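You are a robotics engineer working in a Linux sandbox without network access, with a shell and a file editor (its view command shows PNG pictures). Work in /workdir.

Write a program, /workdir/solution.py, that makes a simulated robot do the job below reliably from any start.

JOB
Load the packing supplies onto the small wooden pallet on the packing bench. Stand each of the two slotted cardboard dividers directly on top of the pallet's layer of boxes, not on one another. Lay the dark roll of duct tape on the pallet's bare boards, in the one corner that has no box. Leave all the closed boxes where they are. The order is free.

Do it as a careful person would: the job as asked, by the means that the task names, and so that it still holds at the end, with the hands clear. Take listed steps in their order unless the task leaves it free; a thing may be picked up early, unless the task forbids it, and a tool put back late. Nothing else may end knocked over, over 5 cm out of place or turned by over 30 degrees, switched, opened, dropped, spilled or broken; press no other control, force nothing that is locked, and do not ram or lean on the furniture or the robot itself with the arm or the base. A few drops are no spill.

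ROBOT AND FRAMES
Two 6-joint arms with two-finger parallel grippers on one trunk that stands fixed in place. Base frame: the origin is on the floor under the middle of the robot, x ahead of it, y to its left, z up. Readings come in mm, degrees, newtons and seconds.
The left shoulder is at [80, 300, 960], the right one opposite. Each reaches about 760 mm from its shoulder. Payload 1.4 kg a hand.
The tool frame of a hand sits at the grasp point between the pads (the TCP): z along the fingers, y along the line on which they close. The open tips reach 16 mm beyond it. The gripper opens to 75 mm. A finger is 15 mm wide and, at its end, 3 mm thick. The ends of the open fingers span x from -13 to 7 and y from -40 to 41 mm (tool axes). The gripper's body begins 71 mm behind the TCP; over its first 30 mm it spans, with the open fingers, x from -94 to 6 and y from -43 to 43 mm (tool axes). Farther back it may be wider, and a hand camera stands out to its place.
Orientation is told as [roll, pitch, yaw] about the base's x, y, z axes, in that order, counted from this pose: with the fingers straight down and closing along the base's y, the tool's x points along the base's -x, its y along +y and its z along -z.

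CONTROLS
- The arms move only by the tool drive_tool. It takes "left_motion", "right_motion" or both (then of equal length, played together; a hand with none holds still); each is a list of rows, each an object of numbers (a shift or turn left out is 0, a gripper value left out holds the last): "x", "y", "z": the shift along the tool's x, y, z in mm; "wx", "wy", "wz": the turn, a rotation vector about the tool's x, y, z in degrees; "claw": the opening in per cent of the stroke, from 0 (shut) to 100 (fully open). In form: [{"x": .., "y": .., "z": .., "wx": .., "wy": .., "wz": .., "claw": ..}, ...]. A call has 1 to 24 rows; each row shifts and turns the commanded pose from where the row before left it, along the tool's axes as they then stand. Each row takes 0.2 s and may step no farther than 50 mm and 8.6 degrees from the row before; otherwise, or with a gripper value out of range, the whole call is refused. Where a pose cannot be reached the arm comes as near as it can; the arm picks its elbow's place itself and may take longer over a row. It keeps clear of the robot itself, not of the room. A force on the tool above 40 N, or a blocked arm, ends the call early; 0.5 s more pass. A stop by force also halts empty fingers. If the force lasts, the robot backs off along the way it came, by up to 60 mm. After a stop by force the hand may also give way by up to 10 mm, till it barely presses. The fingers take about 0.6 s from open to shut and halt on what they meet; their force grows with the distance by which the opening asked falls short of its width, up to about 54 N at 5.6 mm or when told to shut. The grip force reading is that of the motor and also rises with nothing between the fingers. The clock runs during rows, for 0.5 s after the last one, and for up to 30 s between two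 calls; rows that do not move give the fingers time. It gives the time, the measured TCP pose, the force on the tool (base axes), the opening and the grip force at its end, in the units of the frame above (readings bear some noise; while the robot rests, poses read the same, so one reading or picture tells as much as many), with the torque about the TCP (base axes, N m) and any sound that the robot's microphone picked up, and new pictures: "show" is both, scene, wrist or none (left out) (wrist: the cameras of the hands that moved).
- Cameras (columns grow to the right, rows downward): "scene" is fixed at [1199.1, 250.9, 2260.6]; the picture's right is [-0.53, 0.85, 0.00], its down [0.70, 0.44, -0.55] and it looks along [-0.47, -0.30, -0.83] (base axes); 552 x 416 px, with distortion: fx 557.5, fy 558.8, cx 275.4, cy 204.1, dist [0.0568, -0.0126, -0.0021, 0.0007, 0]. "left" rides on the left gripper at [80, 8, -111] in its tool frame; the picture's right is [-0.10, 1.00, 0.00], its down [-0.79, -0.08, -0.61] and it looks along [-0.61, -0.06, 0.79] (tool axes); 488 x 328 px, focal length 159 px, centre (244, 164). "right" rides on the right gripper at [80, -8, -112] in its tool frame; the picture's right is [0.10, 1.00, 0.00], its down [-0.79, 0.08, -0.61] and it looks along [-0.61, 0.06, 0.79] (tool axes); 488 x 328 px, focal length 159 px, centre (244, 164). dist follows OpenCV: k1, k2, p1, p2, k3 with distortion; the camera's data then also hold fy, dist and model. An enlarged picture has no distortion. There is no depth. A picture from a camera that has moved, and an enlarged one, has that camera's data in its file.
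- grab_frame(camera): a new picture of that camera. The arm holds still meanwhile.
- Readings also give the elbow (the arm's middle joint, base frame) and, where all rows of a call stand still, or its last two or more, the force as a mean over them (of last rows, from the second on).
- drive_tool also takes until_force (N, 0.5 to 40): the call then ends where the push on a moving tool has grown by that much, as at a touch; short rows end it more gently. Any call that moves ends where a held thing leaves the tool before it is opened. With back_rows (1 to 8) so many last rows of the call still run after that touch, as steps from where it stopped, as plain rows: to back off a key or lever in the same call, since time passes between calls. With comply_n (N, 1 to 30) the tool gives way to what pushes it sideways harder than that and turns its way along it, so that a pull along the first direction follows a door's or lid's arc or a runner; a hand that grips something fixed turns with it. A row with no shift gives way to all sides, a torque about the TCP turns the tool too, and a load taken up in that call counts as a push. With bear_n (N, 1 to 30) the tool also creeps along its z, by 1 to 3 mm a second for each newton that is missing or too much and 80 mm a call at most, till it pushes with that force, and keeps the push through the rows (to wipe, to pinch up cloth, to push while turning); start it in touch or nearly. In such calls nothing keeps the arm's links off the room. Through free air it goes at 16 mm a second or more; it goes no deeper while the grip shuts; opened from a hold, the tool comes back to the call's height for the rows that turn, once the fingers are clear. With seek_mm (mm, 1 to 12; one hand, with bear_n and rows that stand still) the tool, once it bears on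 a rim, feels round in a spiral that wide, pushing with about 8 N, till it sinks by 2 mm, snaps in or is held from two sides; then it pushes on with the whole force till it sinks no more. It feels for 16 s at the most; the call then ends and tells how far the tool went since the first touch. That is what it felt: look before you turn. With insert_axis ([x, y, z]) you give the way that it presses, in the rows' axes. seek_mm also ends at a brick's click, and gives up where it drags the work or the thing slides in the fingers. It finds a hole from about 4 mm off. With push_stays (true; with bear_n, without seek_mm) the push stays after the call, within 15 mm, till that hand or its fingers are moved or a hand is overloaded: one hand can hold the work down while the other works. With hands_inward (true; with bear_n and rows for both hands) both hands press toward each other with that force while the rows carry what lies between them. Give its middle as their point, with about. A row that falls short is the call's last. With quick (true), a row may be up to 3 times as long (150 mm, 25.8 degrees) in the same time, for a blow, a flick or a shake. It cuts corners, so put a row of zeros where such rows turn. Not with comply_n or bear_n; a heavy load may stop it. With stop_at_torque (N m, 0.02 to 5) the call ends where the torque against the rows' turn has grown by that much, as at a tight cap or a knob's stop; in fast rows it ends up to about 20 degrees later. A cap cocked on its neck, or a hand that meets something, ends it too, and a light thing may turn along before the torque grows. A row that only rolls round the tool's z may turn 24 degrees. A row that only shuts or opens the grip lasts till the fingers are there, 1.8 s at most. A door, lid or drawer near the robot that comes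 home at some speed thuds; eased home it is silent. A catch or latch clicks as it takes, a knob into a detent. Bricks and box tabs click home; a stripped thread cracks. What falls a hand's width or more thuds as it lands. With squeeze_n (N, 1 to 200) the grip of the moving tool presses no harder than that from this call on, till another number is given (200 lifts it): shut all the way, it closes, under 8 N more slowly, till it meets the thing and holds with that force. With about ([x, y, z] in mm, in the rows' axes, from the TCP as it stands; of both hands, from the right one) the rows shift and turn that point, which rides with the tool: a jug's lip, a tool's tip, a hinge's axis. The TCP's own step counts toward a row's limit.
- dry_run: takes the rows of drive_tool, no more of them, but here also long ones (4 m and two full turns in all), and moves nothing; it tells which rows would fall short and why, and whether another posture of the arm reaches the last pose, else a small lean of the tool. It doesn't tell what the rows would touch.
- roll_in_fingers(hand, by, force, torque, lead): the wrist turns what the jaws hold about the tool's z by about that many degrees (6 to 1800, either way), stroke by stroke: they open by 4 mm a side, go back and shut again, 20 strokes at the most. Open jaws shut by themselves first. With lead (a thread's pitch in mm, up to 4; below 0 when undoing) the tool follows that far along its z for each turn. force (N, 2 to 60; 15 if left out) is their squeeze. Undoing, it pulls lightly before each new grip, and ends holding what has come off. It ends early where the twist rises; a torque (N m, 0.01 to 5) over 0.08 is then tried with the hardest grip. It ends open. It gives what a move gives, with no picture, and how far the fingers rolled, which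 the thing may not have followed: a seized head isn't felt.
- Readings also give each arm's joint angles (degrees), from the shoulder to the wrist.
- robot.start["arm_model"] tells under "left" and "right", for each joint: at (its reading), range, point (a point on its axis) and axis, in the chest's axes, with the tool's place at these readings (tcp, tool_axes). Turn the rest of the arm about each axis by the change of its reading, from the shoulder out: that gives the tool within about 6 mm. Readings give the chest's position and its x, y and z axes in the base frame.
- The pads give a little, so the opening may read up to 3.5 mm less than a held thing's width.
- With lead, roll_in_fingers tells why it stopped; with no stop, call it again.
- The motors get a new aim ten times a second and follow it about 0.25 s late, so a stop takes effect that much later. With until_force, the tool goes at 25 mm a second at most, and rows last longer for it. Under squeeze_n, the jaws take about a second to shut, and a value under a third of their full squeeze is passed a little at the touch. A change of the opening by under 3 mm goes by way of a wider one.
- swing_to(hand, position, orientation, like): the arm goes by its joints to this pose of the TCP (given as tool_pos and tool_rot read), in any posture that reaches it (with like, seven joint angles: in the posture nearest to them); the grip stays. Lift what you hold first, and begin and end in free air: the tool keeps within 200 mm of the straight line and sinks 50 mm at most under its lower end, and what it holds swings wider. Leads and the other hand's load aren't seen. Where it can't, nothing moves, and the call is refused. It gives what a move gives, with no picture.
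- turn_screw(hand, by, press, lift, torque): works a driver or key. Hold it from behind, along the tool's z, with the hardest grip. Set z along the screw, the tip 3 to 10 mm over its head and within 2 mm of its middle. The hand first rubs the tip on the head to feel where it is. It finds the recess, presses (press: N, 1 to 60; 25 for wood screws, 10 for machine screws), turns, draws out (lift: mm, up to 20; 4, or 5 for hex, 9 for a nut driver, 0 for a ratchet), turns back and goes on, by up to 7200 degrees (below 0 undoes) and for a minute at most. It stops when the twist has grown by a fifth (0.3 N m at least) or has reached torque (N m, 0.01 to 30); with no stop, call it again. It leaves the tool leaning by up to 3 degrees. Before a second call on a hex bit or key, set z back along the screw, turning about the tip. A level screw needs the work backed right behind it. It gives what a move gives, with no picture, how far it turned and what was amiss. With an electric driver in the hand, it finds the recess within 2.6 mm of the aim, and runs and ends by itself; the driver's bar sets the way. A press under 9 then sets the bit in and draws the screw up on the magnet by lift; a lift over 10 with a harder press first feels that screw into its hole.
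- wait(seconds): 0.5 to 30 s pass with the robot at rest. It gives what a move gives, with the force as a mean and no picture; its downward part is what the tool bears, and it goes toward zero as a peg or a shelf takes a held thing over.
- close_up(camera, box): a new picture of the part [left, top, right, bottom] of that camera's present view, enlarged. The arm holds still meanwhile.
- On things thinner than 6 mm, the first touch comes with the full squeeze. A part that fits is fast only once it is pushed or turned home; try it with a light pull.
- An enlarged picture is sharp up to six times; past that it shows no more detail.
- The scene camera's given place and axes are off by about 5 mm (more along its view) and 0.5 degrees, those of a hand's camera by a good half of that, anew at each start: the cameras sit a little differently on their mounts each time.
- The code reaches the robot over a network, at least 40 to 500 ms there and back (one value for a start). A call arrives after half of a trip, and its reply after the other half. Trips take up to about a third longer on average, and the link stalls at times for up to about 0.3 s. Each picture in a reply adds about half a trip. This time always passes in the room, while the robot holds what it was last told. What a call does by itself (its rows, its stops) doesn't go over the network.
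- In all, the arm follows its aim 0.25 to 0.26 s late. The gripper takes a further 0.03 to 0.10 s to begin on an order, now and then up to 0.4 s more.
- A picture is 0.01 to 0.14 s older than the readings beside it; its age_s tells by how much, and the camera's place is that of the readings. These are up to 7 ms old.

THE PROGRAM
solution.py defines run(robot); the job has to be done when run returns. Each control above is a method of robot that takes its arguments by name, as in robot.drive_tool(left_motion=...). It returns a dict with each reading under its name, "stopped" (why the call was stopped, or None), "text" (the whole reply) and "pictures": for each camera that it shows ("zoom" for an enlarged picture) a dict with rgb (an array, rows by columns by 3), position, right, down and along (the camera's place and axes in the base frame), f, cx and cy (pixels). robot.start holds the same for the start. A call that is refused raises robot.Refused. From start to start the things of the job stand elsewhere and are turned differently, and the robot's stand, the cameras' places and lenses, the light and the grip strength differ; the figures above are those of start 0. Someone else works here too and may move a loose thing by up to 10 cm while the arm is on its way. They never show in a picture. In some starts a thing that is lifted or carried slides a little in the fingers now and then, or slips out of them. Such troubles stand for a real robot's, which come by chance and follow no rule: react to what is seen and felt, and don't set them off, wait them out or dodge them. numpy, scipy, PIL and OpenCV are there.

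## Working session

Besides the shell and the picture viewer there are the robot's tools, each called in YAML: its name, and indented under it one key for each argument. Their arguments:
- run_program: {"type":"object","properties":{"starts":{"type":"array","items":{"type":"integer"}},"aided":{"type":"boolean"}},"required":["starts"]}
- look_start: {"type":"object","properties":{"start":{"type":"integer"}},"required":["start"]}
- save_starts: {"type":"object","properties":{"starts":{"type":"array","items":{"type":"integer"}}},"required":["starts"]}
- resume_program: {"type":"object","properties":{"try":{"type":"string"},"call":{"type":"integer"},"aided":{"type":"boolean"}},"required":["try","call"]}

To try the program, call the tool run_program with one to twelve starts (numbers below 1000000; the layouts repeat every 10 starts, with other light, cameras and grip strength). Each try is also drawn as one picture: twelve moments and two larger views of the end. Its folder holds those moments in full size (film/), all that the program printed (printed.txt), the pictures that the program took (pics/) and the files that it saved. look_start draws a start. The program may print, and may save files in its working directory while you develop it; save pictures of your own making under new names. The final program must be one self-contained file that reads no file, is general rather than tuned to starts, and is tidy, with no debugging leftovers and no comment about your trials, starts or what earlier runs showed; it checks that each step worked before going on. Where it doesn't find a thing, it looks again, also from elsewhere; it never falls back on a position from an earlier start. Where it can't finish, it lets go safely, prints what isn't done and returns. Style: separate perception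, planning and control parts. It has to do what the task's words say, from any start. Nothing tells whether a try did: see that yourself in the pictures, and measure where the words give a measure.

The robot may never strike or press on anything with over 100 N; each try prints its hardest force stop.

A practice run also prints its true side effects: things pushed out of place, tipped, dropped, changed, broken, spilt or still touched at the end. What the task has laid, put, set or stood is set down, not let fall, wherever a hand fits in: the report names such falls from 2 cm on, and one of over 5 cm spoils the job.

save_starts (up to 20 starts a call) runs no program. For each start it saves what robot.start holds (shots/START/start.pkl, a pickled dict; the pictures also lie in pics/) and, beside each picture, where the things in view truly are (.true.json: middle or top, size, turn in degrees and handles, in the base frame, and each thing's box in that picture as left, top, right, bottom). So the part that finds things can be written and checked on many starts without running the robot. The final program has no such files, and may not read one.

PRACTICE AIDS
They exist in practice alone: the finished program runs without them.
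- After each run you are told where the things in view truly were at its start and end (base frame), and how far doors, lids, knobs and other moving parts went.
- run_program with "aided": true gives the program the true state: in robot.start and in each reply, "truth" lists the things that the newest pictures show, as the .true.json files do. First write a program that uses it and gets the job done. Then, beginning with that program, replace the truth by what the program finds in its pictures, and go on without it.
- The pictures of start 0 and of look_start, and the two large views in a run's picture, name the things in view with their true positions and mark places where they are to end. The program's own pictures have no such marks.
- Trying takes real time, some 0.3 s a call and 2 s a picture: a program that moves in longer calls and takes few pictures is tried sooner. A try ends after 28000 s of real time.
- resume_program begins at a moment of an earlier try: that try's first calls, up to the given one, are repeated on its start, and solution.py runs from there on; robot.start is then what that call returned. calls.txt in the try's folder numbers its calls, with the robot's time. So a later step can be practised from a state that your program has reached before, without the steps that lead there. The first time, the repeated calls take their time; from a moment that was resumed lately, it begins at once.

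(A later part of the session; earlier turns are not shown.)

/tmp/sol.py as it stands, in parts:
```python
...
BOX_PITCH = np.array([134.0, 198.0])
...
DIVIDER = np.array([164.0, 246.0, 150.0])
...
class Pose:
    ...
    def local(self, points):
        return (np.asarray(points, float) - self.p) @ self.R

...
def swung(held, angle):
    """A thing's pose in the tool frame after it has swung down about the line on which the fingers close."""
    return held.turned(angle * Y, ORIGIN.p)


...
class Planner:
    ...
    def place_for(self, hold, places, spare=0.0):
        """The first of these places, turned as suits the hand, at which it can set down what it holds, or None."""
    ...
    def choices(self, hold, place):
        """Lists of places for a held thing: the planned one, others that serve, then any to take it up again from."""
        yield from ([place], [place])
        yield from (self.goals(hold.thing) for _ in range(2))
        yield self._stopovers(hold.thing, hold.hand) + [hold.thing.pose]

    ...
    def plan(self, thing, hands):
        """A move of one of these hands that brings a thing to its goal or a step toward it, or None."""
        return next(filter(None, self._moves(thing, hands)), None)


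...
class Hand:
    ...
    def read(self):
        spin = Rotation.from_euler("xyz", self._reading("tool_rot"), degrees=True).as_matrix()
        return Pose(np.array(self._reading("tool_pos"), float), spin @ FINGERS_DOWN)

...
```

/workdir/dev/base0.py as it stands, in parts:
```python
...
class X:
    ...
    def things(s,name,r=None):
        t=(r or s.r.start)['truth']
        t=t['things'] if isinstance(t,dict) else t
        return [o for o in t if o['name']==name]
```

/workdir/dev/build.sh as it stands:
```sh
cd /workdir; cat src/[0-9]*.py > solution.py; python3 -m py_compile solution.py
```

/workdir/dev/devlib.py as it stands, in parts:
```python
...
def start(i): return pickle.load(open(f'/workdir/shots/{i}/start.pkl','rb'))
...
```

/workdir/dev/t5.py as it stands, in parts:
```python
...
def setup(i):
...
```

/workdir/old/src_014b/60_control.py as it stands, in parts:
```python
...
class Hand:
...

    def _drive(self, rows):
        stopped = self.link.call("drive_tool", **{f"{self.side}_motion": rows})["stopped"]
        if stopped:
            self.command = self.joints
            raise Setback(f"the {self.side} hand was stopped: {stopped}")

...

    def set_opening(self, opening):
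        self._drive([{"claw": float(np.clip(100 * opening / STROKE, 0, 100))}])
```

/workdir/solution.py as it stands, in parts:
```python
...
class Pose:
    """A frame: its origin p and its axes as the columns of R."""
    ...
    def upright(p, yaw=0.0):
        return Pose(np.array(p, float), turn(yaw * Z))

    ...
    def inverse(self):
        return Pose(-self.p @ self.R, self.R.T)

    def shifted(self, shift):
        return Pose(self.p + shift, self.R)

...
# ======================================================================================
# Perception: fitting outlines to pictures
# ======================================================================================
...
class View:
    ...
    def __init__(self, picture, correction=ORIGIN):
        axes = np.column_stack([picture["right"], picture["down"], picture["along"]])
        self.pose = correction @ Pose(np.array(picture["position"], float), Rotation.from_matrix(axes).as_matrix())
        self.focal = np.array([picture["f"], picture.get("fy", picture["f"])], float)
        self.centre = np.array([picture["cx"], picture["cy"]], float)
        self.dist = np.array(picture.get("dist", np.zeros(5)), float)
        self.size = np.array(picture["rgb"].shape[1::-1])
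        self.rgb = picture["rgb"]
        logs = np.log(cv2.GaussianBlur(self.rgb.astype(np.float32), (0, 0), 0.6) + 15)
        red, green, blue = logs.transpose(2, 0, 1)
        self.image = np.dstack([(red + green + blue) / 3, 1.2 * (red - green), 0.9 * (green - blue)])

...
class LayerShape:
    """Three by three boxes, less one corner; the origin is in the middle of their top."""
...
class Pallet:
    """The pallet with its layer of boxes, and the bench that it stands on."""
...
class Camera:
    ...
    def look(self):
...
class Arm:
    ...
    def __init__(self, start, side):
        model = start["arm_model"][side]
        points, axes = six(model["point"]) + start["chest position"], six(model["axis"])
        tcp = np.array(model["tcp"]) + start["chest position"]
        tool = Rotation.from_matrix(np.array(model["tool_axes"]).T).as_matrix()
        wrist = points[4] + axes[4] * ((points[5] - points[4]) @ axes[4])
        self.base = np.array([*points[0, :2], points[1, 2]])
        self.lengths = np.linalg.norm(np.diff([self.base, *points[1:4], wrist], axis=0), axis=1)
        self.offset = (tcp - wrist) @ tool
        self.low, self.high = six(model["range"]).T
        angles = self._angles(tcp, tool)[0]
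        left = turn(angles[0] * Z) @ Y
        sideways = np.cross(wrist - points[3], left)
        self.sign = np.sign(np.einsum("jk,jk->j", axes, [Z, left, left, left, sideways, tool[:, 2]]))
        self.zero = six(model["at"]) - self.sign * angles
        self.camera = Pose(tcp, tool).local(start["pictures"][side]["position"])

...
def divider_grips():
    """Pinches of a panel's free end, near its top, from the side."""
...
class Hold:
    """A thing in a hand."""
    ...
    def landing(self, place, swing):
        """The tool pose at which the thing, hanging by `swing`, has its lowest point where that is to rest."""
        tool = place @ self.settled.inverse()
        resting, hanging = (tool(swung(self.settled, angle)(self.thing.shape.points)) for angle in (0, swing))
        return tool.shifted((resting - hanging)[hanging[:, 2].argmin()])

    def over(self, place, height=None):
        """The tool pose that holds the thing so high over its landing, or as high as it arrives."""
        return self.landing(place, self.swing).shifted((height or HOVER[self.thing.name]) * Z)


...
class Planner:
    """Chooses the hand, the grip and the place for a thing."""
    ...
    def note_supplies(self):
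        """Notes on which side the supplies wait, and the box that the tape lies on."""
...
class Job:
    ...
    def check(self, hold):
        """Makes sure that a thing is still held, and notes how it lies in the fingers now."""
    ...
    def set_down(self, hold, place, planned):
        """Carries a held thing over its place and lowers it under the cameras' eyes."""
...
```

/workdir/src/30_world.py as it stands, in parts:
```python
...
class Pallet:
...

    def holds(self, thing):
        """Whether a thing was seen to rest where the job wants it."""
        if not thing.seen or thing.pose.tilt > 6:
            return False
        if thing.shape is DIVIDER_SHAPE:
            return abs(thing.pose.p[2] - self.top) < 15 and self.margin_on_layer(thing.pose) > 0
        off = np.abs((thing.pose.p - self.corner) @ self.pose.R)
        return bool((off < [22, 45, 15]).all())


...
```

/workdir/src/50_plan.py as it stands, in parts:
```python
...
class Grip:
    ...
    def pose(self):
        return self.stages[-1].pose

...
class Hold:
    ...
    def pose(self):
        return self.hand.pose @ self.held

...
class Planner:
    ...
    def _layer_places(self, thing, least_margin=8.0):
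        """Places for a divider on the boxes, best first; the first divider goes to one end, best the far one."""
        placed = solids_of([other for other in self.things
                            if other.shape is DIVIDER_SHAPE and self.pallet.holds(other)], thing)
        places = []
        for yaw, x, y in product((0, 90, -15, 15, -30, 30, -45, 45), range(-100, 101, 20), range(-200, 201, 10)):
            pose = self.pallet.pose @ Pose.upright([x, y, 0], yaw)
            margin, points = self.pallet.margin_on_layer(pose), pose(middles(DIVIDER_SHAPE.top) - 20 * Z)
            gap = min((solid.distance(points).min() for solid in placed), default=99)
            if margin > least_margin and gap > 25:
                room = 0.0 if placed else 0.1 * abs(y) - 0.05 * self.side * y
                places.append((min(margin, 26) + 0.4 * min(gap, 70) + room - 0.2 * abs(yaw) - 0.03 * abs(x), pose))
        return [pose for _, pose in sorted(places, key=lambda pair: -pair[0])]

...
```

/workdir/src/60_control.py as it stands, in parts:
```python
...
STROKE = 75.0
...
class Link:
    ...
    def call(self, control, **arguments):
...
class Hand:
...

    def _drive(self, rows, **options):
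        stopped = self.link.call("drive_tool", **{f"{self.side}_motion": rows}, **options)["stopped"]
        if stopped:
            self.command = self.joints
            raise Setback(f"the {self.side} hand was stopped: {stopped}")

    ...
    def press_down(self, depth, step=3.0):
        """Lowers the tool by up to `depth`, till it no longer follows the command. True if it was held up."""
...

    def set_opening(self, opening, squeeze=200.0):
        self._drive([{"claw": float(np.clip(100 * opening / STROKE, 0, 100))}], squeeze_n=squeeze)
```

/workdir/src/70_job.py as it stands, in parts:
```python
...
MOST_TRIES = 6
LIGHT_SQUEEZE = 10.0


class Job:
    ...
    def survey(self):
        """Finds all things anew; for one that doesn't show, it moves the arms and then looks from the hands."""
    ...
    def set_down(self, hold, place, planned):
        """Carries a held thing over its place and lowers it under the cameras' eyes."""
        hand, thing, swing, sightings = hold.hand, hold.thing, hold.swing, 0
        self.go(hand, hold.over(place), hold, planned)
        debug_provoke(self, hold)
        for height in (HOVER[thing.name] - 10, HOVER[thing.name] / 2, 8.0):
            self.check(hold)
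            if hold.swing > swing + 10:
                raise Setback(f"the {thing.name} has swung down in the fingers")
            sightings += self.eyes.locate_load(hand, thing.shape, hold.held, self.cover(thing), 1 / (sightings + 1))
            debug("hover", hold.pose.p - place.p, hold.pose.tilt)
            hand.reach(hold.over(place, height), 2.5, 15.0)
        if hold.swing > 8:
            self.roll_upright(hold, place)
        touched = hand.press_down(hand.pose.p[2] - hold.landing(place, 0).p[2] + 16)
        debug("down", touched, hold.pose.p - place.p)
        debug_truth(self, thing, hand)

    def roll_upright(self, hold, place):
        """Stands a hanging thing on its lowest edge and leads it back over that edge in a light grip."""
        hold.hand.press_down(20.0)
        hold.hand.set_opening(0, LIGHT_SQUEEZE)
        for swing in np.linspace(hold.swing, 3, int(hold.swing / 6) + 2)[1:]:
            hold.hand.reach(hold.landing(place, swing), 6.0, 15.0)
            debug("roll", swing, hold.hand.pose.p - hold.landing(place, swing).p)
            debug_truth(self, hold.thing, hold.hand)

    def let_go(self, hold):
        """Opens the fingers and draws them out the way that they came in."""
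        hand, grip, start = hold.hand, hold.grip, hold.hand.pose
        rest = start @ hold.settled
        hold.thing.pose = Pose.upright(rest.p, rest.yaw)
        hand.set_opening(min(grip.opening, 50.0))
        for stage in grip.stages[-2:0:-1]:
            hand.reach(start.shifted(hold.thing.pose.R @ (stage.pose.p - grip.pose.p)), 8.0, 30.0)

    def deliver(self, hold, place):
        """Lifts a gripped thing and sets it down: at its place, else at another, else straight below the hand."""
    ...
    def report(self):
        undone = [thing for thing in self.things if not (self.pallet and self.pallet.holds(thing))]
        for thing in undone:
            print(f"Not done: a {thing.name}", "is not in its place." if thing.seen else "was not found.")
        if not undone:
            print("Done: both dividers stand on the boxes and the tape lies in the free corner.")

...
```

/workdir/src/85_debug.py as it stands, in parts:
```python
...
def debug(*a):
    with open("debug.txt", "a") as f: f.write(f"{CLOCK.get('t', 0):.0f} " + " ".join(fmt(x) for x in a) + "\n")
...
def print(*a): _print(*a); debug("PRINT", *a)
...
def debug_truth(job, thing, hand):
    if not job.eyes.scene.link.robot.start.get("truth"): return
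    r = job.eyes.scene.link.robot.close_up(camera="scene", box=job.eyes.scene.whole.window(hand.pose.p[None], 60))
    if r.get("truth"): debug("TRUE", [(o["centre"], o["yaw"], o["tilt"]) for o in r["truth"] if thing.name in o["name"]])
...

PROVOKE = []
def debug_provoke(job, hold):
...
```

```bash
cd /workdir && python3 - <<'E'
import re
p='src/30_world.py'; s=open(p).read()
s=s.replace('''    def holds(self, thing):
        """Whether a thing was seen''','''    def off_gaps(self, pose):
        """How far a divider's long panel is from lying along a gap between the boxes, into which it could sink."""
        ends = self.pose.local(pose(DIVIDER[1] / 2 * np.array([Y, -Y])))[:, :2]
        return min(np.abs(ends - side * BOX_PITCH / 2).max(0).min() for side in (-1, 1))

    def holds(self, thing):
        """Whether a thing was seen''')
open(p,'w').write(s)
p='src/50_plan.py'; s=open(p).read()
s=s.replace("if margin > least_margin and gap > 25:","if margin > least_margin and gap > 25 and self.pallet.off_gaps(pose) > 20:")
open(p,'w').write(s)
E
python3 dev/t5.py 0 1 4 5 2>&1 | cut -c1-260; python3 dev/t11.py
```

```text
0 divider [ 520.  180. 1010.] right [-29. -41. 120.] pitch 85 slack 29 -> [   0. -140.    0.] 0 
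     [[338, -305, 1226]] n56 | [[531, 156, 1089], [551, 100, 1115], [576, 12, 1138], [601, -239, 1154]] n54 tilt 2 minx 520 maxz 1154 | [] n20 [0.4 0.6 4.2 0. ]
0 divider [520. 180. 860.] right [-29. -41. 120.] pitch 80 slack 31 -> [ 60. 110.   0.] 15 
     [[362, -284, 1173]] n58 | [[532, 180, 934], [545, 101, 987], [533, 64, 1100], [569, 32, 1108]] n46 tilt 3 minx 520 maxz 1116 | [[474, -350, 1226]] n34 [0.5 0.5 9.3 0.5]
0 tape [730. 151. 970.] left [-12.8 -42.9  45.9] pitch 68 slack 19 -> [-138.  205. -110.] -51 
     [[333, 479, 1250]] n48 | [[505, 106, 993], [442, 9, 999]] n38 tilt 0 minx 442 maxz 1025 | [[372, 154, 1129]] n55 [0.1 0.3 1.3 0.7]
1 divider [ 520.  230. 1010.] right [-40. -41. 118.] pitch 95 slack 22 -> [   0. -140.    0.] 0 
     [[351, -270, 1249]] n60 | [[545, 211, 1083], [571, 82, 1141], [586, -147, 1176]] n55 tilt 3 minx 520 maxz 1176 | [[435, -461, 1208]] n22 [0.4 0.4 5.1 0.4]
1 divider [520. 230. 860.] right [-29. -41. 120.] pitch 80 slack 29 -> [ 60. 110.   0.] 15 
     [[344, -308, 1183]] n65 | [[507, 129, 1074], [539, 42, 1111]] n42 tilt 3 minx 507 maxz 1116 | [[464, -305, 1226]] n37 [0.5 0.4 7.1 0.5]
1 tape [729. 265. 970.] left [ -6.2 -44.5  44.8] pitch 64 slack 21 -> [-138.  205. -110.] -46 
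     [[427, 420, 1202]] n41 | [[515, 173, 987], [446, 66, 1019]] n40 tilt 0 minx 446 maxz 1026 | [[402, 172, 1114]] n52 [0.1 0.3 1.3 0.3]
4 divider [ 470.  180. 1010.] right [-29. -41. 120.] pitch 80 slack 27 -> [   0. -140.    0.] 0 
     [[320, -306, 1231]] n59 | [[503, 116, 1128], [533, -152, 1133], [538, -307, 1141]] n53 tilt 6 minx 470 maxz 1141 | [] n17 [0.4 0.4 4.3 0. ]
4 divider [470. 180. 860.] right [-29. -41. 120.] pitch 75 slack 29 -> [ 60. 110.   0.] 15 
     [[341, -285, 1177]] n60 | [[482, 126, 1013], [480, 82, 1048], [470, 63, 1101], [516, 53, 1118], [517, 8, 1120]] n48 tilt 6 minx 470 maxz 1120 | [[429, -341, 1200]] n30 [0.6 0.5 6.2 0.5]
4 tape [684. 214. 970.] left [-12.6 -43.8  44.8] pitch 56 slack 28 -> [-138.  205. -110.] -51 
     [[342, 448, 1245]] n43 | [[484, 117, 992], [382, 25, 1008]] n38 tilt 0 minx 382 maxz 1026 | [[349, 218, 1246]] n57 [0.1 0.3 1.4 0.9]
5 divider [ 570.  180. 1010.] right [-29. -41. 120.] pitch 95 slack 31 -> [   0. -140.    0.] 0 
     [[358, -309, 1234]] n56 | [[591, 111, 1127], [634, -32, 1134], [663, -371, 1134]] n52 tilt 2 minx 570 maxz 1134 | [] n25 [0.4 0.4 4.6 0. ]
5 divider [570. 180. 860.] right [-29. -41. 120.] pitch 90 slack 34 -> [ 60. 110.   0.] 15 
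     [[361, -327, 1187]] n60 | [[588, 86, 1058], [590, 37, 1119], [657, -5, 1121]] n44 tilt 0 minx 570 maxz 1121 | [[494, -365, 1205]] n37 [0.6 0.5 7.1 0.5]
5 hook
[ 510. -300.]  r85>[0, -140, 0]y0| r65>[60, 110, 0]y15| l42| l46| l48| l50 2
[ 560. -200.]  l75>[40, 180, 0]y-45| r85>[0, -140, 0]y0| l50| l54| l56| l56 2
[ 560. -250.]  r95>[0, -140, 0]y0| r75>[60, 110, 0]y15| l50| l54| l56| l58 2
[ 560. -350.]  r75>[0, -140, 0]y0| r75>[60, 110, 0]y15| l52| l58| l62| l64 2
[ 610. -200.]  l75>[0, 200, 0]y-45 r75>[-20, -180, 0]y-135| r95>[40, 50, 0]y15| l62| l64| l68| l68 3
[ 610. -250.]  r95>[0, -140, 0]y0| r80>[60, 110, 0]y15| l62| l66| l68| l70 1
[ 610. -300.]  r85>[0, -140, 0]y0| r80>[60, 110, 0]y15| l62| l68| l70| l74 1
[ 610. -350.]  r80>[0, -140, 0]y0| r80>[60, 110, 0]y15| l64| l70| l74| l72hook l68 2
[ 660. -200.]  NONE| l95>[40, 180, 0]y-45| l74| l72hook l68| l76hook l72| l74hook l74 3
[ 660. -250.]  r95>[-40, -140, 0]y0| r90>[60, 100, 0]y-15| l74| l74hook l70| l74hook l74| l76hook l76 2
[ 660. -300.]  r95>[0, -140, 0]y0| r90>[60, 110, 0]y15| l74| l74hook l72| l76hook l76| l78hook l78 2
[ 660. -350.]  r85>[0, -140, 0]y0| r85>[60, 110, 0]y15| l70hook l68| l74hook l74| l78hook l78| NONE 2
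[ 710. -250.]  NONE| r95>[40, 150, 0]y0| NONE| NONE| NONE| NONE 2
[ 710. -300.]  r95>[0, -140, 0]y0| r85>[-60, 0, 0]y-30| NONE| NONE| NONE| NONE 1
```

View /workdir/start0/pics/000_scene.png

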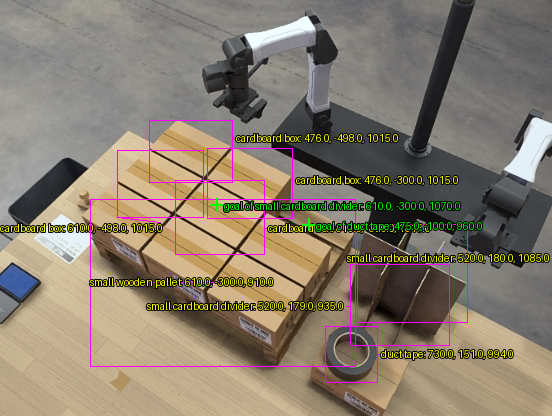

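```bash
cd /workdir && ls runs/016_start0 runs/016_start0/film | head -60; cat runs/016_start0/printed.txt | tail -20; ls start0 start0/pics
```

```text
runs/016_start0:
calls.txt
debug.txt
film
film.png
fit000.jpg
fit001.jpg
fit002.jpg
fit003.jpg
fit004.jpg
fit005.jpg
fit006.jpg
fit007.jpg
fit008.jpg
fit009.jpg
fit010.jpg
fit011.jpg
fit012.jpg
fit013.jpg
fit014.jpg
fit015.jpg
fit016.jpg
fit017.jpg
fit018.jpg
fit019.jpg
fit020.jpg
fit021.jpg
fit022.jpg
fit023.jpg
fit024.jpg
fit025.jpg
fit026.jpg
fit027.jpg
fit028.jpg
fit029.jpg
fit030.jpg
fit031.jpg
fit032.jpg
fit033.jpg
fit034.jpg
fit035.jpg
fit036.jpg
fit037.jpg
fit038.jpg
fit039.jpg
fit040.jpg
fit041.jpg
fit042.jpg
fit043.jpg
fit044.jpg
fit045.jpg
fit046.jpg
fit047.jpg
fit048.jpg
fit049.jpg
fit050.jpg
fit051.jpg
fit052.jpg
fit053.jpg
fit054.jpg
Setback: the left hand was stopped: stopped in row 9 (left hand): the held thing left the tool; the commanded pose is now the measured one.
Done: both dividers stand on the boxes and the tape lies in the free corner.
start0:
pics

start0/pics:
000_left.json
000_left.png
000_right.json
000_right.png
000_scene.json
000_scene.png
```

save_starts:
  starts: [55]

```text
shots/55: start.pkl, pics/000_scene.true.json, pics/000_right.true.json, pics/000_left.true.json
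```

```bash
cd /workdir && sed -n 1,22p runs/015_start55/debug.txt | cut -c1-200; grep -n "^2[23][0-9]" runs/015_start55/moves.txt | cut -c1-250
```

```text
0 new way False
0 route right [ 277. -353.  954.] [ 233. -446. 1064.] [ 259. -537. 1240.]
7 new way False
7 route left [ 357.  361. 1019.] [ 259.  537. 1240.]
13 pallet [ 655.  -299.3 1071.8] 0.08 (-1, 1)
13 new way False
13 route right [ 350. -300. 1280.]
28 sight 0 layer <[ 646.8 -294.7 1029.1] yaw -0.3 tilt 4.5 s 0.92 n 91> moved [ -8.1   4.5 -42.8] tcp in thing [-311.4    1.7  226.5]
28 measure 1 layer <[ 655.  -299.4 1071.9] yaw 0.1 tilt 0.1 s 0.85 n 110> moved [-0.  -0.1  0.1]
28 learn right [-1.6 -4.3  0.5 -9.5 -0.5 20.3] 1.91 [ 0.1 -1.  -0.9 -2.2 -0.5 -1.5]
28 new way False
28 route right [ 259. -537. 1240.]
36 pallet [ 663.3 -301.1 1069.1] 0.08 (-1, 1)
36 new way False
36 route left [ 265.   95. 1280.]
41 sight 2 layer <[ 658.5 -311.6 1115. ] yaw -0.4 tilt 3.8 s 0.48 n 110> moved [ -4.9 -10.5  45.9] tcp in thing [-385.8  393.7  198. ]
41 new way False
41 route left [ 244.  117. 1280.]
45 sight 3 layer <[ 660.5 -308.3 1116.9] yaw -0.2 tilt 3.8 s 0.42 n 110> moved [-2.8 -7.2 47.9] tcp in thing [-412.6  417.6  201.7]
45 new way False
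45 route left [ 259.  537. 1240.]
52 pallet [ 663.3 -301.1 1069.1] 0.08 (-1, 1)
68:224.9 right n2 true [ 674.8 -227.7 1241.5] aim [ 676.7 -252.7 1214. ] op 0.9 F [-2.7, 3.8, -0.1] q [6.96, 31.29, 47.54, 16.93, 95.24, 6.13] lead [-1.24, 0.86, 0.51, 3.54, 2.8, -4.67]  []
69:226.5 right n3 true [ 673.6 -228.6 1240.5] aim [ 670.8 -257.6 1198.6] op 0.9 F [1.0, 4.2, 1.5] q [6.96, 31.34, 46.99, 18.11, 95.42, 5.9] lead [-1.58, 0.78, 0.84, 6.7, 2.43, -5.86]  []
70:227.7 right n2 true [ 671.4 -230.6 1239.4] aim [ 666.1 -259.1 1188.2] op 1.1 F [8.5, 5.0, 8.3] q [6.64, 31.07, 46.88, 19.27, 94.76, 5.87] lead [-1.66, 1.11, 0.55, 8.84, 1.97, -5.6]  []
71:232.3 right n1 true [ 669.7 -224.7 1244.2] aim [ 669.7 -224.7 1244.2] op 0.7 F [-0.6, 1.1, -0.5] q [7.04, 30.03, 48.87, 16.84, 94.3, 6.47] lead [0.0, 0.0, 0.0, 0.0, 0.0, 0.0] stopped in row 1 (right hand): the arm was blocked; the commanded pose i
72:236.6 right n2 true [ 670.3 -225.9 1242.2] aim [ 678.1 -232.6 1202.6] op 0.7 F [0.4, 0.7, 4.5] q [7.19, 30.52, 47.95, 17.89, 95.08, 5.48] lead [0.06, 2.06, 1.16, 2.11, 2.16, -2.89]  []
```

```bash
cd /workdir && python3 - <<'E'
p='src/70_job.py'; s=open(p).read()
s=s.replace("LIGHT_SQUEEZE = 10.0\n","")
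old=s[s.index("    def roll_upright"):s.index("    def let_go")]
new='''    def roll_upright(self, hold, place):
        """Stands a hanging thing on its lowest edge and leads it back over that edge, so that it turns in the grip."""
        hold.hand.press_down(20.0)
        for swing in np.linspace(hold.swing, 3, int(hold.swing / 6) + 2)[1:]:
            hold.hand.reach(hold.landing(place, swing).shifted(-4 * Z), 6.0, 15.0)
            debug("roll", swing, hold.hand.pose.p - hold.landing(place, swing).p)
            debug_truth(self, hold.thing, hold.hand)

'''
s=s.replace(old,new)
open(p,'w').write(s)
p='src/60_control.py'; s=open(p).read()
s=s.replace('''    def set_opening(self, opening, squeeze=200.0):
        self._drive([{"claw": float(np.clip(100 * opening / STROKE, 0, 100))}], squeeze_n=squeeze)''','''    def set_opening(self, opening):
        self._drive([{"claw": float(np.clip(100 * opening / STROKE, 0, 100))}])''')
s=s.replace('''    def _drive(self, rows, **options):
        stopped = self.link.call("drive_tool", **{f"{self.side}_motion": rows}, **options)["stopped"]''','''    def _drive(self, rows):
        stopped = self.link.call("drive_tool", **{f"{self.side}_motion": rows})["stopped"]''')
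open(p,'w').write(s)
p='src/85_debug.py'; s=open(p).read()
s=s[:s.index("PROVOKE = []")]
open(p,'w').write(s)
p='src/70_job.py'; s=open(p).read()
s=s.replace("        debug_provoke(self, hold)\n","")
open(p,'w').write(s)
E
cat > dev/harness55.py <<'E'
import pickle,numpy as np
s=pickle.load(open('/workdir/shots/55/start.pkl','rb'))
def plain(o):
    if isinstance(o,dict): return {k:plain(v) for k,v in o.items()}
    if isinstance(o,(list,tuple,np.ndarray)): return [plain(v) for v in o]
    return o.item() if hasattr(o,'item') else o
d={'arm_model':plain(s['arm_model']),'chest position':plain(s['chest position']),'pictures':{k:{'position':plain(s['pictures'][k]['position'])} for k in ('left','right')}}
print("FIRST =",repr(d))
print('''
class Resumed:
    def __init__(s, r): s.r = r; s.start = {**r.start, **FIRST, "truth": [1]}; s.Refused = r.Refused
    def __getattr__(s, k): return getattr(s.r, k)
def run(robot):
    job = Job(Resumed(robot))
    job.pallet = Pallet(LayerShape((-1, 1)), Pose.upright([663.3, -301.1, 1069.1], 0.08))
    job.eyes.scene.correction = Pose.upright([8.3, -1.8, -2.7])
    job.planner = Planner(job.hands, job.pallet, job.things)
    for t, p in zip(job.things, ([653.8, -442.6, 1068], [576.4, 178.5, 862.5], [780.7, 198.4, 966.5])): t.pose, t.seen, t.tries = Pose.upright(p), True, 1
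    job.planner.note_supplies()
    hand, thing = job.hands[0], job.things[1]
    hand.arm.zero = hand.nominal.zero - np.array([1.2, -1.7, 2.5, -4.9, -1.3, -2.2]) * hand.arm.sign
    debug("pose", hand.pose.p)
    grip = next(g for g in divider_grips() if np.allclose(g.pose.p, [-52, -41, 118]) and abs(g.pitch - 80) < 1)
    hold = Hold(hand, thing, grip, grip.pose.inverse())
    job.eyes.scene.look()
    hand.set_opening(0)
    hand.reach(hand.pose.shifted([-10, 0, 25]), 6.0)
    place = job.pallet.pose @ Pose.upright([60, 110, 0], 15)
    hand.reach0 = hand.reach
    first = [1]
    def reach(*a):
        if first: first.pop(); return
        hand.reach0(*a)
    hand.reach = reach
    try:
        job.deliver(hold, place)
    finally:
        job.let_go(hold)
    job.survey()
    job.report()
''')
E
sh dev/build.sh && python3 dev/harness55.py >> solution.py && python3 -m py_compile solution.py
```

```text
(no output)
```

resume_program:
  try: "015_start55"
  call: 136
  aided: true

```text
start 55: the program ran to its end; ended at 327 s after 47 calls; force stops 0; side effects: case divider on the floor; picture: runs/018_start55/film.png
truly, at the start (base frame, mm): small cardboard divider middle [570.0, 180.0, 1085.0], turned -90.0 degrees; pallet stack top [660.0, -300.0, 1070.0], turned -90.0 degrees; small cardboard divider middle [570.0, 179.0, 935.0], turned -90.0 degrees; duct tape middle [776.0, 200.0, 994.0], turned -90.0 degrees; free pallet corner top [525.0, -100.0, 960.0], turned -90.0 degrees; cardboard box middle [526.0, -300.0, 1015.0], turned -90.0 degrees; cardboard box middle [526.0, -498.0, 1015.0], turned -90.0 degrees; small wooden pallet middle [660.0, -300.0, 910.0], turned -90.0 degrees; cardboard box middle [660.0, -300.0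, 1015.0], turned -91.0 degrees; cardboard box middle [780.0, 180.0, 915.0], turned -90.0 degrees; cardboard box middle [660.0, -498.0, 1015.0], turned -90.0 degrees; cardboard box middle [660.0, -102.0, 1015.0], turned -90.0 degrees
truly, at the end (base frame, mm): small cardboard divider middle [647.0, -440.0, 1145.0], turned -89.0 degrees; pallet stack top [659.0, -309.0, 1070.0], turned -89.0 degrees; small cardboard divider middle [380.0, -278.0, 75.0], turned 2.0 degrees; duct tape middle [776.0, 200.0, 994.0], turned -90.0 degrees; free pallet corner top [525.0, -100.0, 960.0], turned -90.0 degrees; cardboard box middle [526.0, -498.0, 1015.0], turned -90.0 degrees
Not done: a divider is not in its place.
Not done: a tape is not in its place.
```

```bash
cd /workdir && cut -c1-220 runs/018_start55/debug.txt; cut -c1-260 runs/018_start55/moves.txt; tail -50 runs/018_start55/calls.txt | head -30
```

```text
0 pose [ 669.7 -225.1 1244.8]
238 sight 0 divider <[ 716.  -177.1 1154.4] yaw 3.9 tilt 5.9 s 0.22 n 33> moved [-12.4   5.2  -8.3] tcp in thing [-48.1 -40.2 124.9]
238 sight 1 divider <[ 697.7 -183.1 1154.6] yaw 2.7 tilt 4.0 s 0.37 n 26> moved [ 4.4 -1.5  7. ] tcp in thing [-46.8 -41.9 115.2]
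238 sight 2 divider <[ 595.9 -181.  1152.4] yaw 4.1 tilt 50.0 s 0.88 n 17> moved [-59.5   0.6   8.9] tcp in thing [-51.8 -40.7 128.4]
238 sight 3 divider <[ 595.7 -183.6 1150.8] yaw 4.1 tilt 49.6 s 0.74 n 20> moved [-22.2  -1.5   0.1] tcp in thing [-52.  -40.4 129.1]
238 held 0.70 50.02 [-51.8 -40.7 128.4] pitch 138.46 swing 50.46
238 sight 4 divider <[ 594.8 -181.2 1151.4] yaw 3.8 tilt 49.9 s 0.92 n 17> moved [-1.1 -0.2 -1. ] tcp in thing [-51.4 -41.2 129.7]
238 held 0.70 49.90 [-51.4 -41.2 129.7] pitch 138.37 swing 50.37
238 sight 5 divider <[ 594.6 -180.8 1150.8] yaw 3.9 tilt 49.7 s 0.93 n 16> moved [-0.2  0.4 -0.6] tcp in thing [-51.3 -41.  130.5]
238 held 0.70 49.68 [-51.3 -41.  130.5] pitch 138.13 swing 50.13
238 sight 6 divider <[ 594.8 -180.9 1151.3] yaw 3.8 tilt 49.9 s 0.93 n 17> moved [ 0.2 -0.   0.5] tcp in thing [-51.5 -41.2 129.7]
238 held 0.70 49.89 [-51.5 -41.2 129.7] pitch 138.35 swing 50.35
238 sight 7 divider <[ 594.9 -180.6 1151.2] yaw 3.9 tilt 49.8 s 0.91 n 17> moved [ 0.1  0.3 -0.1] tcp in thing [-51.4 -41.  129.9]
238 held 0.70 49.76 [-51.4 -41.  129.9] pitch 138.22 swing 50.22
272 new way False
272 route right [ 474. -356. 1255.] [ 259. -537. 1240.]
278 measure 8 divider <[ 653.  -444.9 1065.4] yaw 1.0 tilt 0.3 s 0.89 n 54> moved [-0.8 -2.3 -2.6]
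278 measure 9 divider <[ 723.  -183.8 1133.1] yaw 0.7 tilt 1.0 s 0.04 n 58> moved [ 4.2 -3.9  5.9]
278 measure 10 tape <[780.5 198.5 966.4] yaw 0.0 tilt 0.1 s 0.87 n 79> moved [-0.2  0.1 -0.1]
278 rough divider <[ 391.7   26.9 1008. ] yaw -0.4 tilt 0.0 s 0.23 n 67> <[466.   26.4 859.4] yaw -89.9 tilt 0.0 s 0.19 n 67> <[ 378.4   45.  1068. ] yaw -0.5 tilt 0.0 s 0.18 n 67> <[400.   16.3 970.2] yaw -0.2 tilt 0.0 
278 new way False
278 route right [ 140. -599. 1240.]
289 new way False
289 route left [ 140.  599. 1240.]
291 measure 11 divider <[ 704.1 -185.  1129.9] yaw 1.6 tilt 3.7 s 0.04 n 58> moved [-14.7  -5.    2.7]
291 rough divider <[ 391.6   27.1 1008.4] yaw -0.4 tilt 0.0 s 0.23 n 67> <[466.   26.1 859.3] yaw -89.9 tilt 0.0 s 0.17 n 67> <[ 378.3   44.4 1067.9] yaw -0.4 tilt 0.0 s 0.16 n 67> <[399.4  14.5 969.6] yaw 0.6 tilt 0.0 s
291 new way False
291 route right [ 345. -248. 1280.]
302 measure 12 divider <[ 725.1 -190.4 1124.9] yaw -0.1 tilt 2.6 s 0.14 n 50> moved [  6.3 -10.4  -2.3]
302 rough divider <[ 681.2 -294.1 1067.2] yaw -85.2 tilt 0.0 s 0.44 n 36> <[ 720.  -294.1 1063. ] yaw -83.6 tilt 0.0 s 0.54 n 36> <[ 784.  -474.  1009.1] yaw 70.0 tilt 0.0 s 0.00 n 0> <[ 521.1  479.7 1067.2] yaw -24.5 ti
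302 measure 13 divider <[ 715.9 -295.2 1059.9] yaw -83.9 tilt 3.3 s 0.47 n 43> moved [-4.1 -1.1 -3. ]
302 measure 14 divider <[ 575.7  568.1 1009.3] yaw -18.0 tilt 5.1 s 0.48 n 36> moved [-3.2 -6.2  2.7]
302 measure 15 divider <[ 678.2 -293.8 1065.9] yaw -85.1 tilt 1.7 s 0.29 n 44> moved [-3.   0.2 -1.3]
302 new way False
302 route right [ 259. -537. 1240.]
314 new way False
314 route left [ 294.  129. 1280.]
319 measure 16 divider <[ 713.3 -186.3 1137.4] yaw -5.6 tilt 0.7 s 0.60 n 45> moved [-5.5 -6.3 10.2]
319 new way False
319 route left [ 259.  537. 1240.]
327 survey divider True [ 653.  -444.9 1065.4] 1; divider True [ 713.3 -186.3 1137.4] -6; tape True [780.5 198.5 966.4] 0;
327 PRINT Not done: a divider is not in its place.
327 PRINT Not done: a tape is not in its place.
234.0 right n1 true [ 669.6 -225.1 1244.6] aim [ 669.7 -225.1 1244.8] op 0.7 ff 53.9 F [-0.3, -0.2, -0.9] q [6.98, 30.12, 48.68, 17.03, 94.15, 6.37] lead [0.03, -0.03, 0.1, -0.16, 0.13, 0.1]  []
235.1 right n1 true [ 665.3 -224.1 1244.9] aim [ 667.1 -223.3 1251.3] op 0.7 ff 53.6 F [-8.3, -1.1, -6.9] q [7.19, 30.67, 45.73, 21.34, 94.36, 6.32] lead [0.06, 0.52, -1.19, -0.5, 0.07, 0.06]  []
236.6 right n3 true [ 661.  -226.7 1260.5] aim [ 661.8 -225.1 1272. ] op 0.7 ff 54.2 F [2.0, 1.1, 0.9] q [7.21, 32.09, 39.51, 26.08, 94.84, 5.42] lead [-0.09, -0.14, -0.23, -2.0, -0.55, 1.08]  []
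238.0 right n2 true [ 660.7 -229.1 1270.1] aim [ 660.8 -221.5 1284.1] op 0.7 ff 54.5 F [-4.9, -1.0, -4.6] q [7.64, 32.33, 38.23, 25.62, 97.23, 5.47] lead [0.39, -0.66, 0.98, -3.58, -0.76, 1.55]  []
261.8 right n2 true [ 666.1 -226.9 1254.4] aim [ 660.7 -221.5 1276. ] op 0.7 ff 54.0 F [5.8, 0.8, 2.8] q [7.76, 31.5, 43.23, 21.85, 97.24, 5.48] lead [0.26, -1.62, 0.96, -2.99, -0.77, 1.54]  []
263.1 right n2 true [ 664.2 -228.7 1252.3] aim [ 660.7 -221.5 1267.9] op 0.7 ff 54.5 F [1.2, 0.4, 0.5] q [7.62, 29.54, 47.75, 18.45, 97.24, 5.47] lead [0.4, -1.09, 0.71, -2.45, -0.77, 1.54]  []
264.2 right n1 true [ 662.4 -228.3 1252.3] aim [ 660.6 -221.6 1259.8] op 0.7 ff 53.8 F [10.1, 1.0, 8.2] q [7.68, 27.83, 51.73, 14.86, 97.16, 5.37] lead [0.35, -0.56, 0.53, -1.47, -0.69, 1.64]  []
265.3 right n1 true [ 660.6 -228.8 1251.7] aim [ 660.5 -221.6 1251.8] op 0.7 ff 53.5 F [8.3, 0.6, 8.0] q [7.66, 26.46, 54.94, 11.99, 97.19, 5.4] lead [0.36, -0.18, 0.76, -1.06, -0.73, 1.61]  []
266.5 right n1 true [ 659.4 -228.7 1250.9] aim [ 660.5 -221.6 1243.7] op 0.7 ff 54.6 F [5.4, 0.9, 6.0] q [7.71, 25.39, 57.73, 9.26, 97.29, 5.39] lead [0.32, 0.05, 1.13, -0.65, -0.82, 1.63]  []
268.0 right n1 true [ 659.6 -229.1 1243.1] aim [ 660.5 -221.6 1243.7] op 50.4 ff 0.0 F [0.8, 0.7, 1.1] q [7.63, 25.3, 58.65, 9.51, 97.15, 5.49] lead [0.39, 0.15, 0.21, -0.89, -0.69, 1.53]  []
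269.5 right n3 true [ 638.6 -229.7 1245.5] aim [ 634.4 -223.5 1256.5] op 50.4 ff 0.1 F [5.2, 0.2, 3.3] q [7.99, 19.87, 65.83, 7.57, 97.44, 5.13] lead [0.48, -1.09, 1.02, -2.08, -0.27, 1.52]  []
270.8 right n2 true [ 617.7 -229.3 1248. ] aim [ 613.7 -223.1 1259. ] op 50.4 ff 0.4 F [6.0, -0.2, 4.0] q [8.68, 14.9, 71.93, 6.17, 98.53, 5.32] lead [0.39, -1.12, 1.23, -2.53, -0.66, 1.61]  []
272.2 right n2 true [ 597.5 -228.5 1252.2] aim [ 593.2 -222.7 1261.4] op 50.4 ff 0.0 F [5.4, -0.3, 3.0] q [9.31, 10.26, 77.24, 4.78, 99.09, 5.28] lead [0.31, -1.23, 1.57, -2.67, -0.85, 1.47]  []
275.1 right n8 true [ 470.6 -353.7 1261.2] aim [ 471.3 -352.1 1258.5] op 50.4 ff 0.0 F [1.2, 0.3, 0.4] q [-7.24, -10.88, 84.88, 28.57, 92.7, 4.05] lead [-0.83, -0.71, 1.92, -1.89, -2.24, 1.58]  ['heard: thud']
278.5 right n12 true [ 258.  -536.6 1248.9] aim [ 261.7 -535.8 1238.2] op 50.4 ff 0.2 F [-0.9, -3.1, 1.6] q [-51.1, -24.93, 86.87, 49.31, 89.05, 2.37] lead [-0.95, -1.24, 3.68, -2.45, -2.61, 1.17]  []
289.0 right n5 true [ 136.6 -595.1 1254.7] aim [ 144.1 -601.4 1236.2] op 50.4 ff 0.0 F [2.5, 1.8, 0.4] q [-77.02, -26.24, 87.58, 48.16, 87.99, 2.22] lead [-0.14, -0.03, 3.94, -2.52, -1.93, 1.15]  []
291.2 left n6 true [ 140.9  601.7 1238.2] aim [ 139.9  601.8 1237.7] op 75.1 ff 0.1 F [-0.1, -1.3, -0.8] q [-75.02, -26.49, 91.16, 43.62, 89.94, 0.21] lead [-0.16, 0.3, -0.47, 0.63, 0.05, 0.04]  []
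301.8 right n18 true [ 354.5 -239.1 1274.2] aim [ 355.3 -239.7 1270.9] op 50.4 ff 0.1 F [-0.1, 0.2, -1.6] q [10.83, -4.4, 48.12, 82.58, 89.81, 4.0] lead [-1.61, -2.6, 5.0, -3.62, -2.72, -0.29]  []
313.7 right n13 true [ 251.8 -534.7 1258.8] aim [ 256.4 -535.3 1246.3] op 50.4 ff 0.0 F [0.0, -1.2, 5.6] q [-51.56, -26.73, 87.59, 47.72, 88.93, 0.56] lead [-1.2, -1.08, 3.93, -2.69, -2.93, 1.39]  []
319.2 left n23 true [ 295.4  128.4 1278.8] aim [ 295.   128.3 1278.4] op 75.1 ff 0.1 F [-0.1, 2.4, -6.7] q [36.27, -9.29, 53.66, 75.83, 90.39, 0.29] lead [0.04, 0.35, -0.6, 0.6, -0.18, -0.53]  []
326.7 left n18 true [ 257.3  532.5 1244. ] aim [ 255.6  535.2 1244.7] op 75.1 ff 0.2 F [0.1, 1.0, 0.2] q [-49.85, -27.9, 91.21, 43.88, 89.46, -0.72] lead [-0.41, 0.03, 0.08, -0.38, 0.35, 0.26]  []
134 229.8 s wait
135 230.1 s grab_frame
136 232.3 s drive_tool
137 232.7 s grab_frame
138 234.0 s drive_tool
139 235.1 s drive_tool
140 236.6 s drive_tool
141 238.0 s drive_tool
142 247.8 s wait
143 248.2 s grab_frame
144 250.8 s wait
145 251.2 s grab_frame
146 253.5 s wait
147 253.9 s grab_frame
148 256.2 s wait
149 256.6 s grab_frame
150 259.6 s wait
151 260.0 s grab_frame
152 261.8 s drive_tool
153 263.1 s drive_tool
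154 264.2 s drive_tool
155 265.3 s drive_tool
156 266.5 s drive_tool
157 268.0 s drive_tool
158 269.5 s drive_tool
159 270.8 s drive_tool
160 272.2 s drive_tool
161 275.1 s drive_tool
162 278.5 s drive_tool
163 278.9 s grab_frame
```

View /workdir/runs/018_start55/film.png

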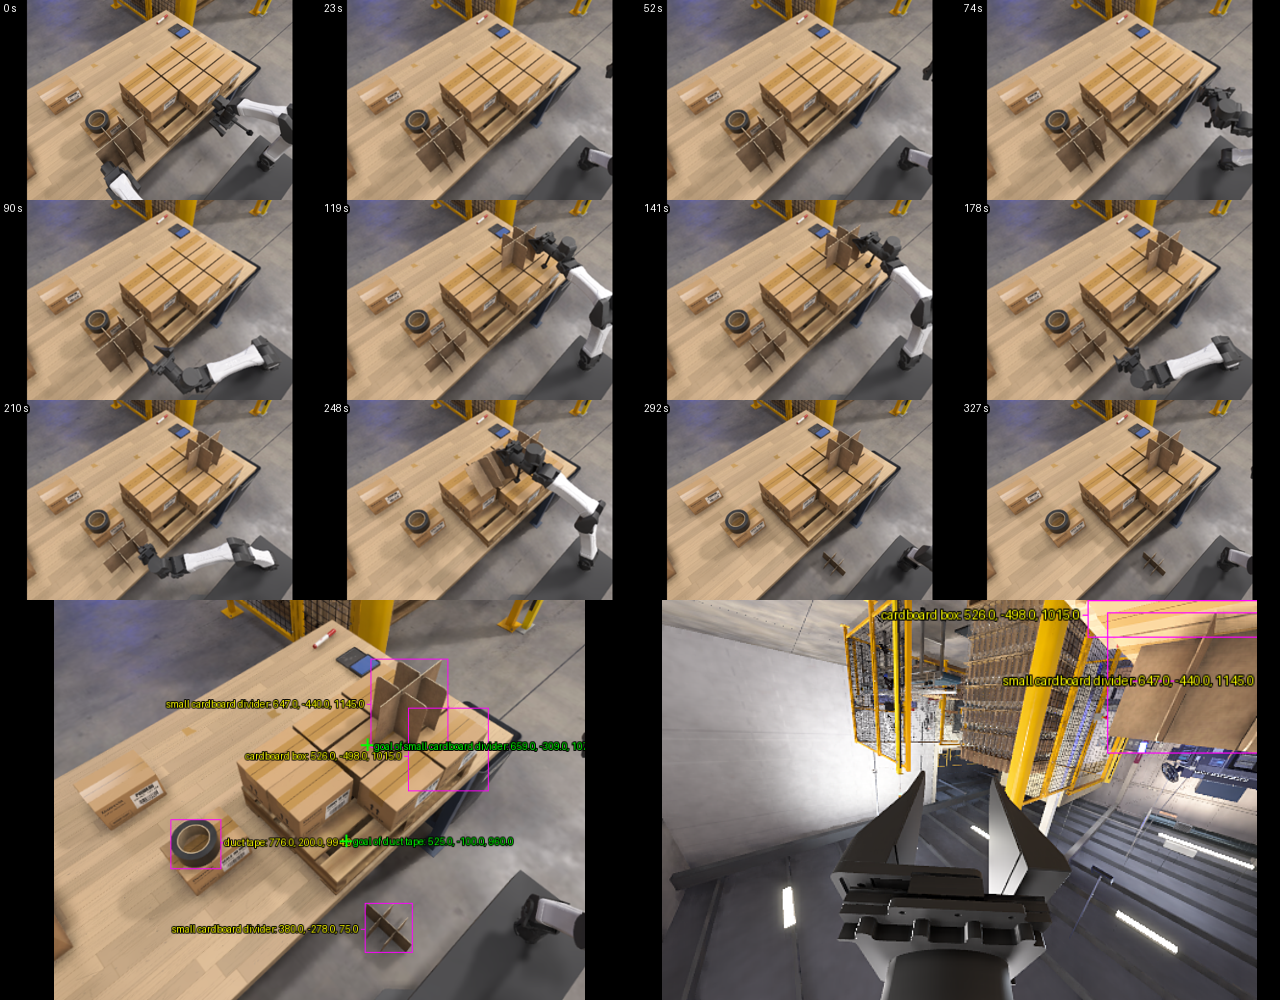

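```bash
cd /workdir && cat > dev/t15.py <<'E'
exec(open('/workdir/dev/t5.py').read().split("if __name__")[0])
for i in map(int,sys.argv[1:]):
    job=setup(i)
    for t in job.things[:2]:
        m=job.planner.plan(t,job.hands); out=[]
        for ang in (0,15,25,35,45,52):
            held=swung(m.grip.pose.inverse().shifted([0,0,0]),ang)@Pose.upright([0,0,-7*(ang>0)])
            hold=Hold(m.hand,t,m.grip,held); r='NONE'
            for k,places in enumerate(job.planner.choices(hold,m.place)):
                if k in (1,3): continue
                p=job.planner.place_for(hold,places)
                if p: r=f"{k}:{job.pallet.pose.local(p.p).round().astype(int).tolist()}y{p.yaw:.0f}"; break
            out.append(f"{ang}/{hold.swing:.0f} {r}")
        print(i,m.grip.pose.p,round(m.grip.pitch),' | '.join(out))
        t.pose=m.place
E
python3 dev/t15.py 0 1 4 5
```

```text
0 [-29. -41. 120.] 85 0/0 0:[0, -140, 0]y0 | 15/12 0:[0, -140, 0]y0 | 25/22 2:[-20, -140, 0]y0 | 35/32 2:[-40, -130, 0]y0 | 45/42 2:[-60, -140, 0]y-15 | 52/49 2:[-80, -140, 0]y-15
0 [-29. -41. 120.] 80 0/0 0:[60, 110, 0]y15 | 15/7 0:[60, 110, 0]y15 | 25/17 2:[40, 140, 0]y0 | 35/27 2:[0, 70, 0]y-30 | 45/37 2:[-60, 0, 0]y-30 | 52/44 2:[-60, 0, 0]y-30
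1 [-40. -41. 118.] 95 0/0 0:[0, -140, 0]y0 | 15/15 0:[0, -140, 0]y0 | 25/25 0:[0, -140, 0]y0 | 35/35 0:[0, -140, 0]y0 | 45/45 2:[-40, -140, 0]y0 | 52/52 2:[-40, -120, 0]y0
1 [-29. -41. 120.] 80 0/0 0:[60, 110, 0]y15 | 15/7 0:[60, 110, 0]y15 | 25/17 2:[40, 80, 0]y0 | 35/27 2:[-60, 0, 0]y-30 | 45/37 2:[-60, 0, 0]y-30 | 52/44 2:[-60, 0, 0]y-30
4 [-29. -41. 120.] 80 0/0 0:[0, -140, 0]y0 | 15/7 0:[0, -140, 0]y0 | 25/17 0:[0, -140, 0]y0 | 35/27 0:[0, -140, 0]y0 | 45/37 2:[-20, -140, 0]y0 | 52/44 2:[-40, -140, 0]y0
4 [-29. -41. 120.] 75 0/0 0:[60, 110, 0]y15 | 15/2 0:[60, 110, 0]y15 | 25/12 0:[60, 110, 0]y15 | 35/22 0:[60, 110, 0]y15 | 45/32 2:[40, 110, 0]y0 | 52/39 2:[20, 70, 0]y-30
5 [-29. -41. 120.] 95 0/0 0:[0, -140, 0]y0 | 15/15 0:[0, -140, 0]y0 | 25/25 2:[-40, -140, 0]y0 | 35/35 2:[-60, -140, 0]y-15 | 45/45 2:[-80, -140, 0]y-15 | 52/52 2:[-80, -110, 0]y-30
5 [-29. -41. 120.] 90 0/0 0:[60, 110, 0]y15 | 15/15 2:[0, 70, 0]y-30 | 25/25 2:[-60, 0, 0]y-30 | 35/35 2:[-60, 0, 0]y-30 | 45/45 2:[-80, 10, 0]y-30 | 52/52 2:[-100, 0, 0]y-45
```

```bash
cd /workdir && python3 - <<'E'
s=open('dev/harness55.py').read()
a=s.index("    place = job.pallet.pose"); b=s.index("''')",a)
s=s[:a]+'''    job.check(hold)
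    place = job.planner.place_for(hold, [job.pallet.pose @ Pose.upright([x, 110, 0], 0) for x in (-60, -80, -100)])
    debug("place", place.p, place.yaw, hold.over(place).p, hold.landing(place, 0).p)
    try:
        job.set_down(hold, place, None)
    except Setback as e: print(e)
    job.check(hold)
    hand.reach(hand.pose.shifted(30 * Z), 6.0)
    job.check(hold)
    debug_truth(job, thing, hand)
'''+s[b:]
open('dev/harness55.py','w').write(s)
E
sh dev/build.sh && python3 dev/harness55.py >> solution.py && python3 -m py_compile solution.py
```

```text
(no output)
```

resume_program:
  try: "015_start55"
  call: 136
  aided: true

```text
start 55: the program crashed; ended at 240 s after 7 calls; force stops 0; side effects: case divider tipped; case divider is still touched; picture: runs/019_start55/film.png
truly, at the start (base frame, mm): small cardboard divider middle [570.0, 180.0, 1085.0], turned -90.0 degrees; pallet stack top [660.0, -300.0, 1070.0], turned -90.0 degrees; small cardboard divider middle [570.0, 179.0, 935.0], turned -90.0 degrees; duct tape middle [776.0, 200.0, 994.0], turned -90.0 degrees; free pallet corner top [525.0, -100.0, 960.0], turned -90.0 degrees; cardboard box middle [526.0, -300.0, 1015.0], turned -90.0 degrees; cardboard box middle [526.0, -498.0, 1015.0], turned -90.0 degrees; small wooden pallet middle [660.0, -300.0, 910.0], turned -90.0 degrees; cardboard box middle [660.0, -300.0, 1015.0], turned -91.0 degrees; cardboard box middle [780.0, 180.0, 915.0], turned -90.0 degrees; cardboard box middle [660.0, -498.0, 1015.0], turned -90.0 degrees; cardboard box middle [660.0, -102.0, 1015.0], turned -90.0 degrees
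truly, at the end (base frame, mm): small cardboard divider middle [647.0, -440.0, 1145.0], turned -89.0 degrees; small cardboard divider middle [644.0, -188.0, 1196.0], turned -91.0 degrees; duct tape middle [776.0, 200.0, 994.0], turned -90.0 degrees; free pallet corner top [525.0, -100.0, 960.0], turned -90.0 degrees; cardboard box middle [659.0, -309.0, 1015.0], turned -89.0 degrees; cardboard box middle [669.0, -104.0, 1015.0], turned -91.0 degrees; cardboard box middle [526.0, -300.0, 1015.0], turned -90.0 degrees; cardboard box middle [794.0, -300.0, 1015.0], turned -90.0 degrees; cardboard box middle [798.0, -102.0, 1015.0], turned -91.0 degrees; small wooden pallet middle [660.0, -300.0, 910.0], turned -90.0 degrees; cardboard box middle [526.0, -498.0, 1015.0], turned -90.0 degrees; cardboard box middle [794.0, -498.0, 1015.0], turned -90.0 degrees
Traceback (most recent call last):
  File "solution.py", line 1723, in run
    debug("place", place.p, place.yaw, hold.over(place).p, hold.landing(place, 0).p)
                   ^^^^^^^
AttributeError: 'NoneType' object has no attribute 'p'
```

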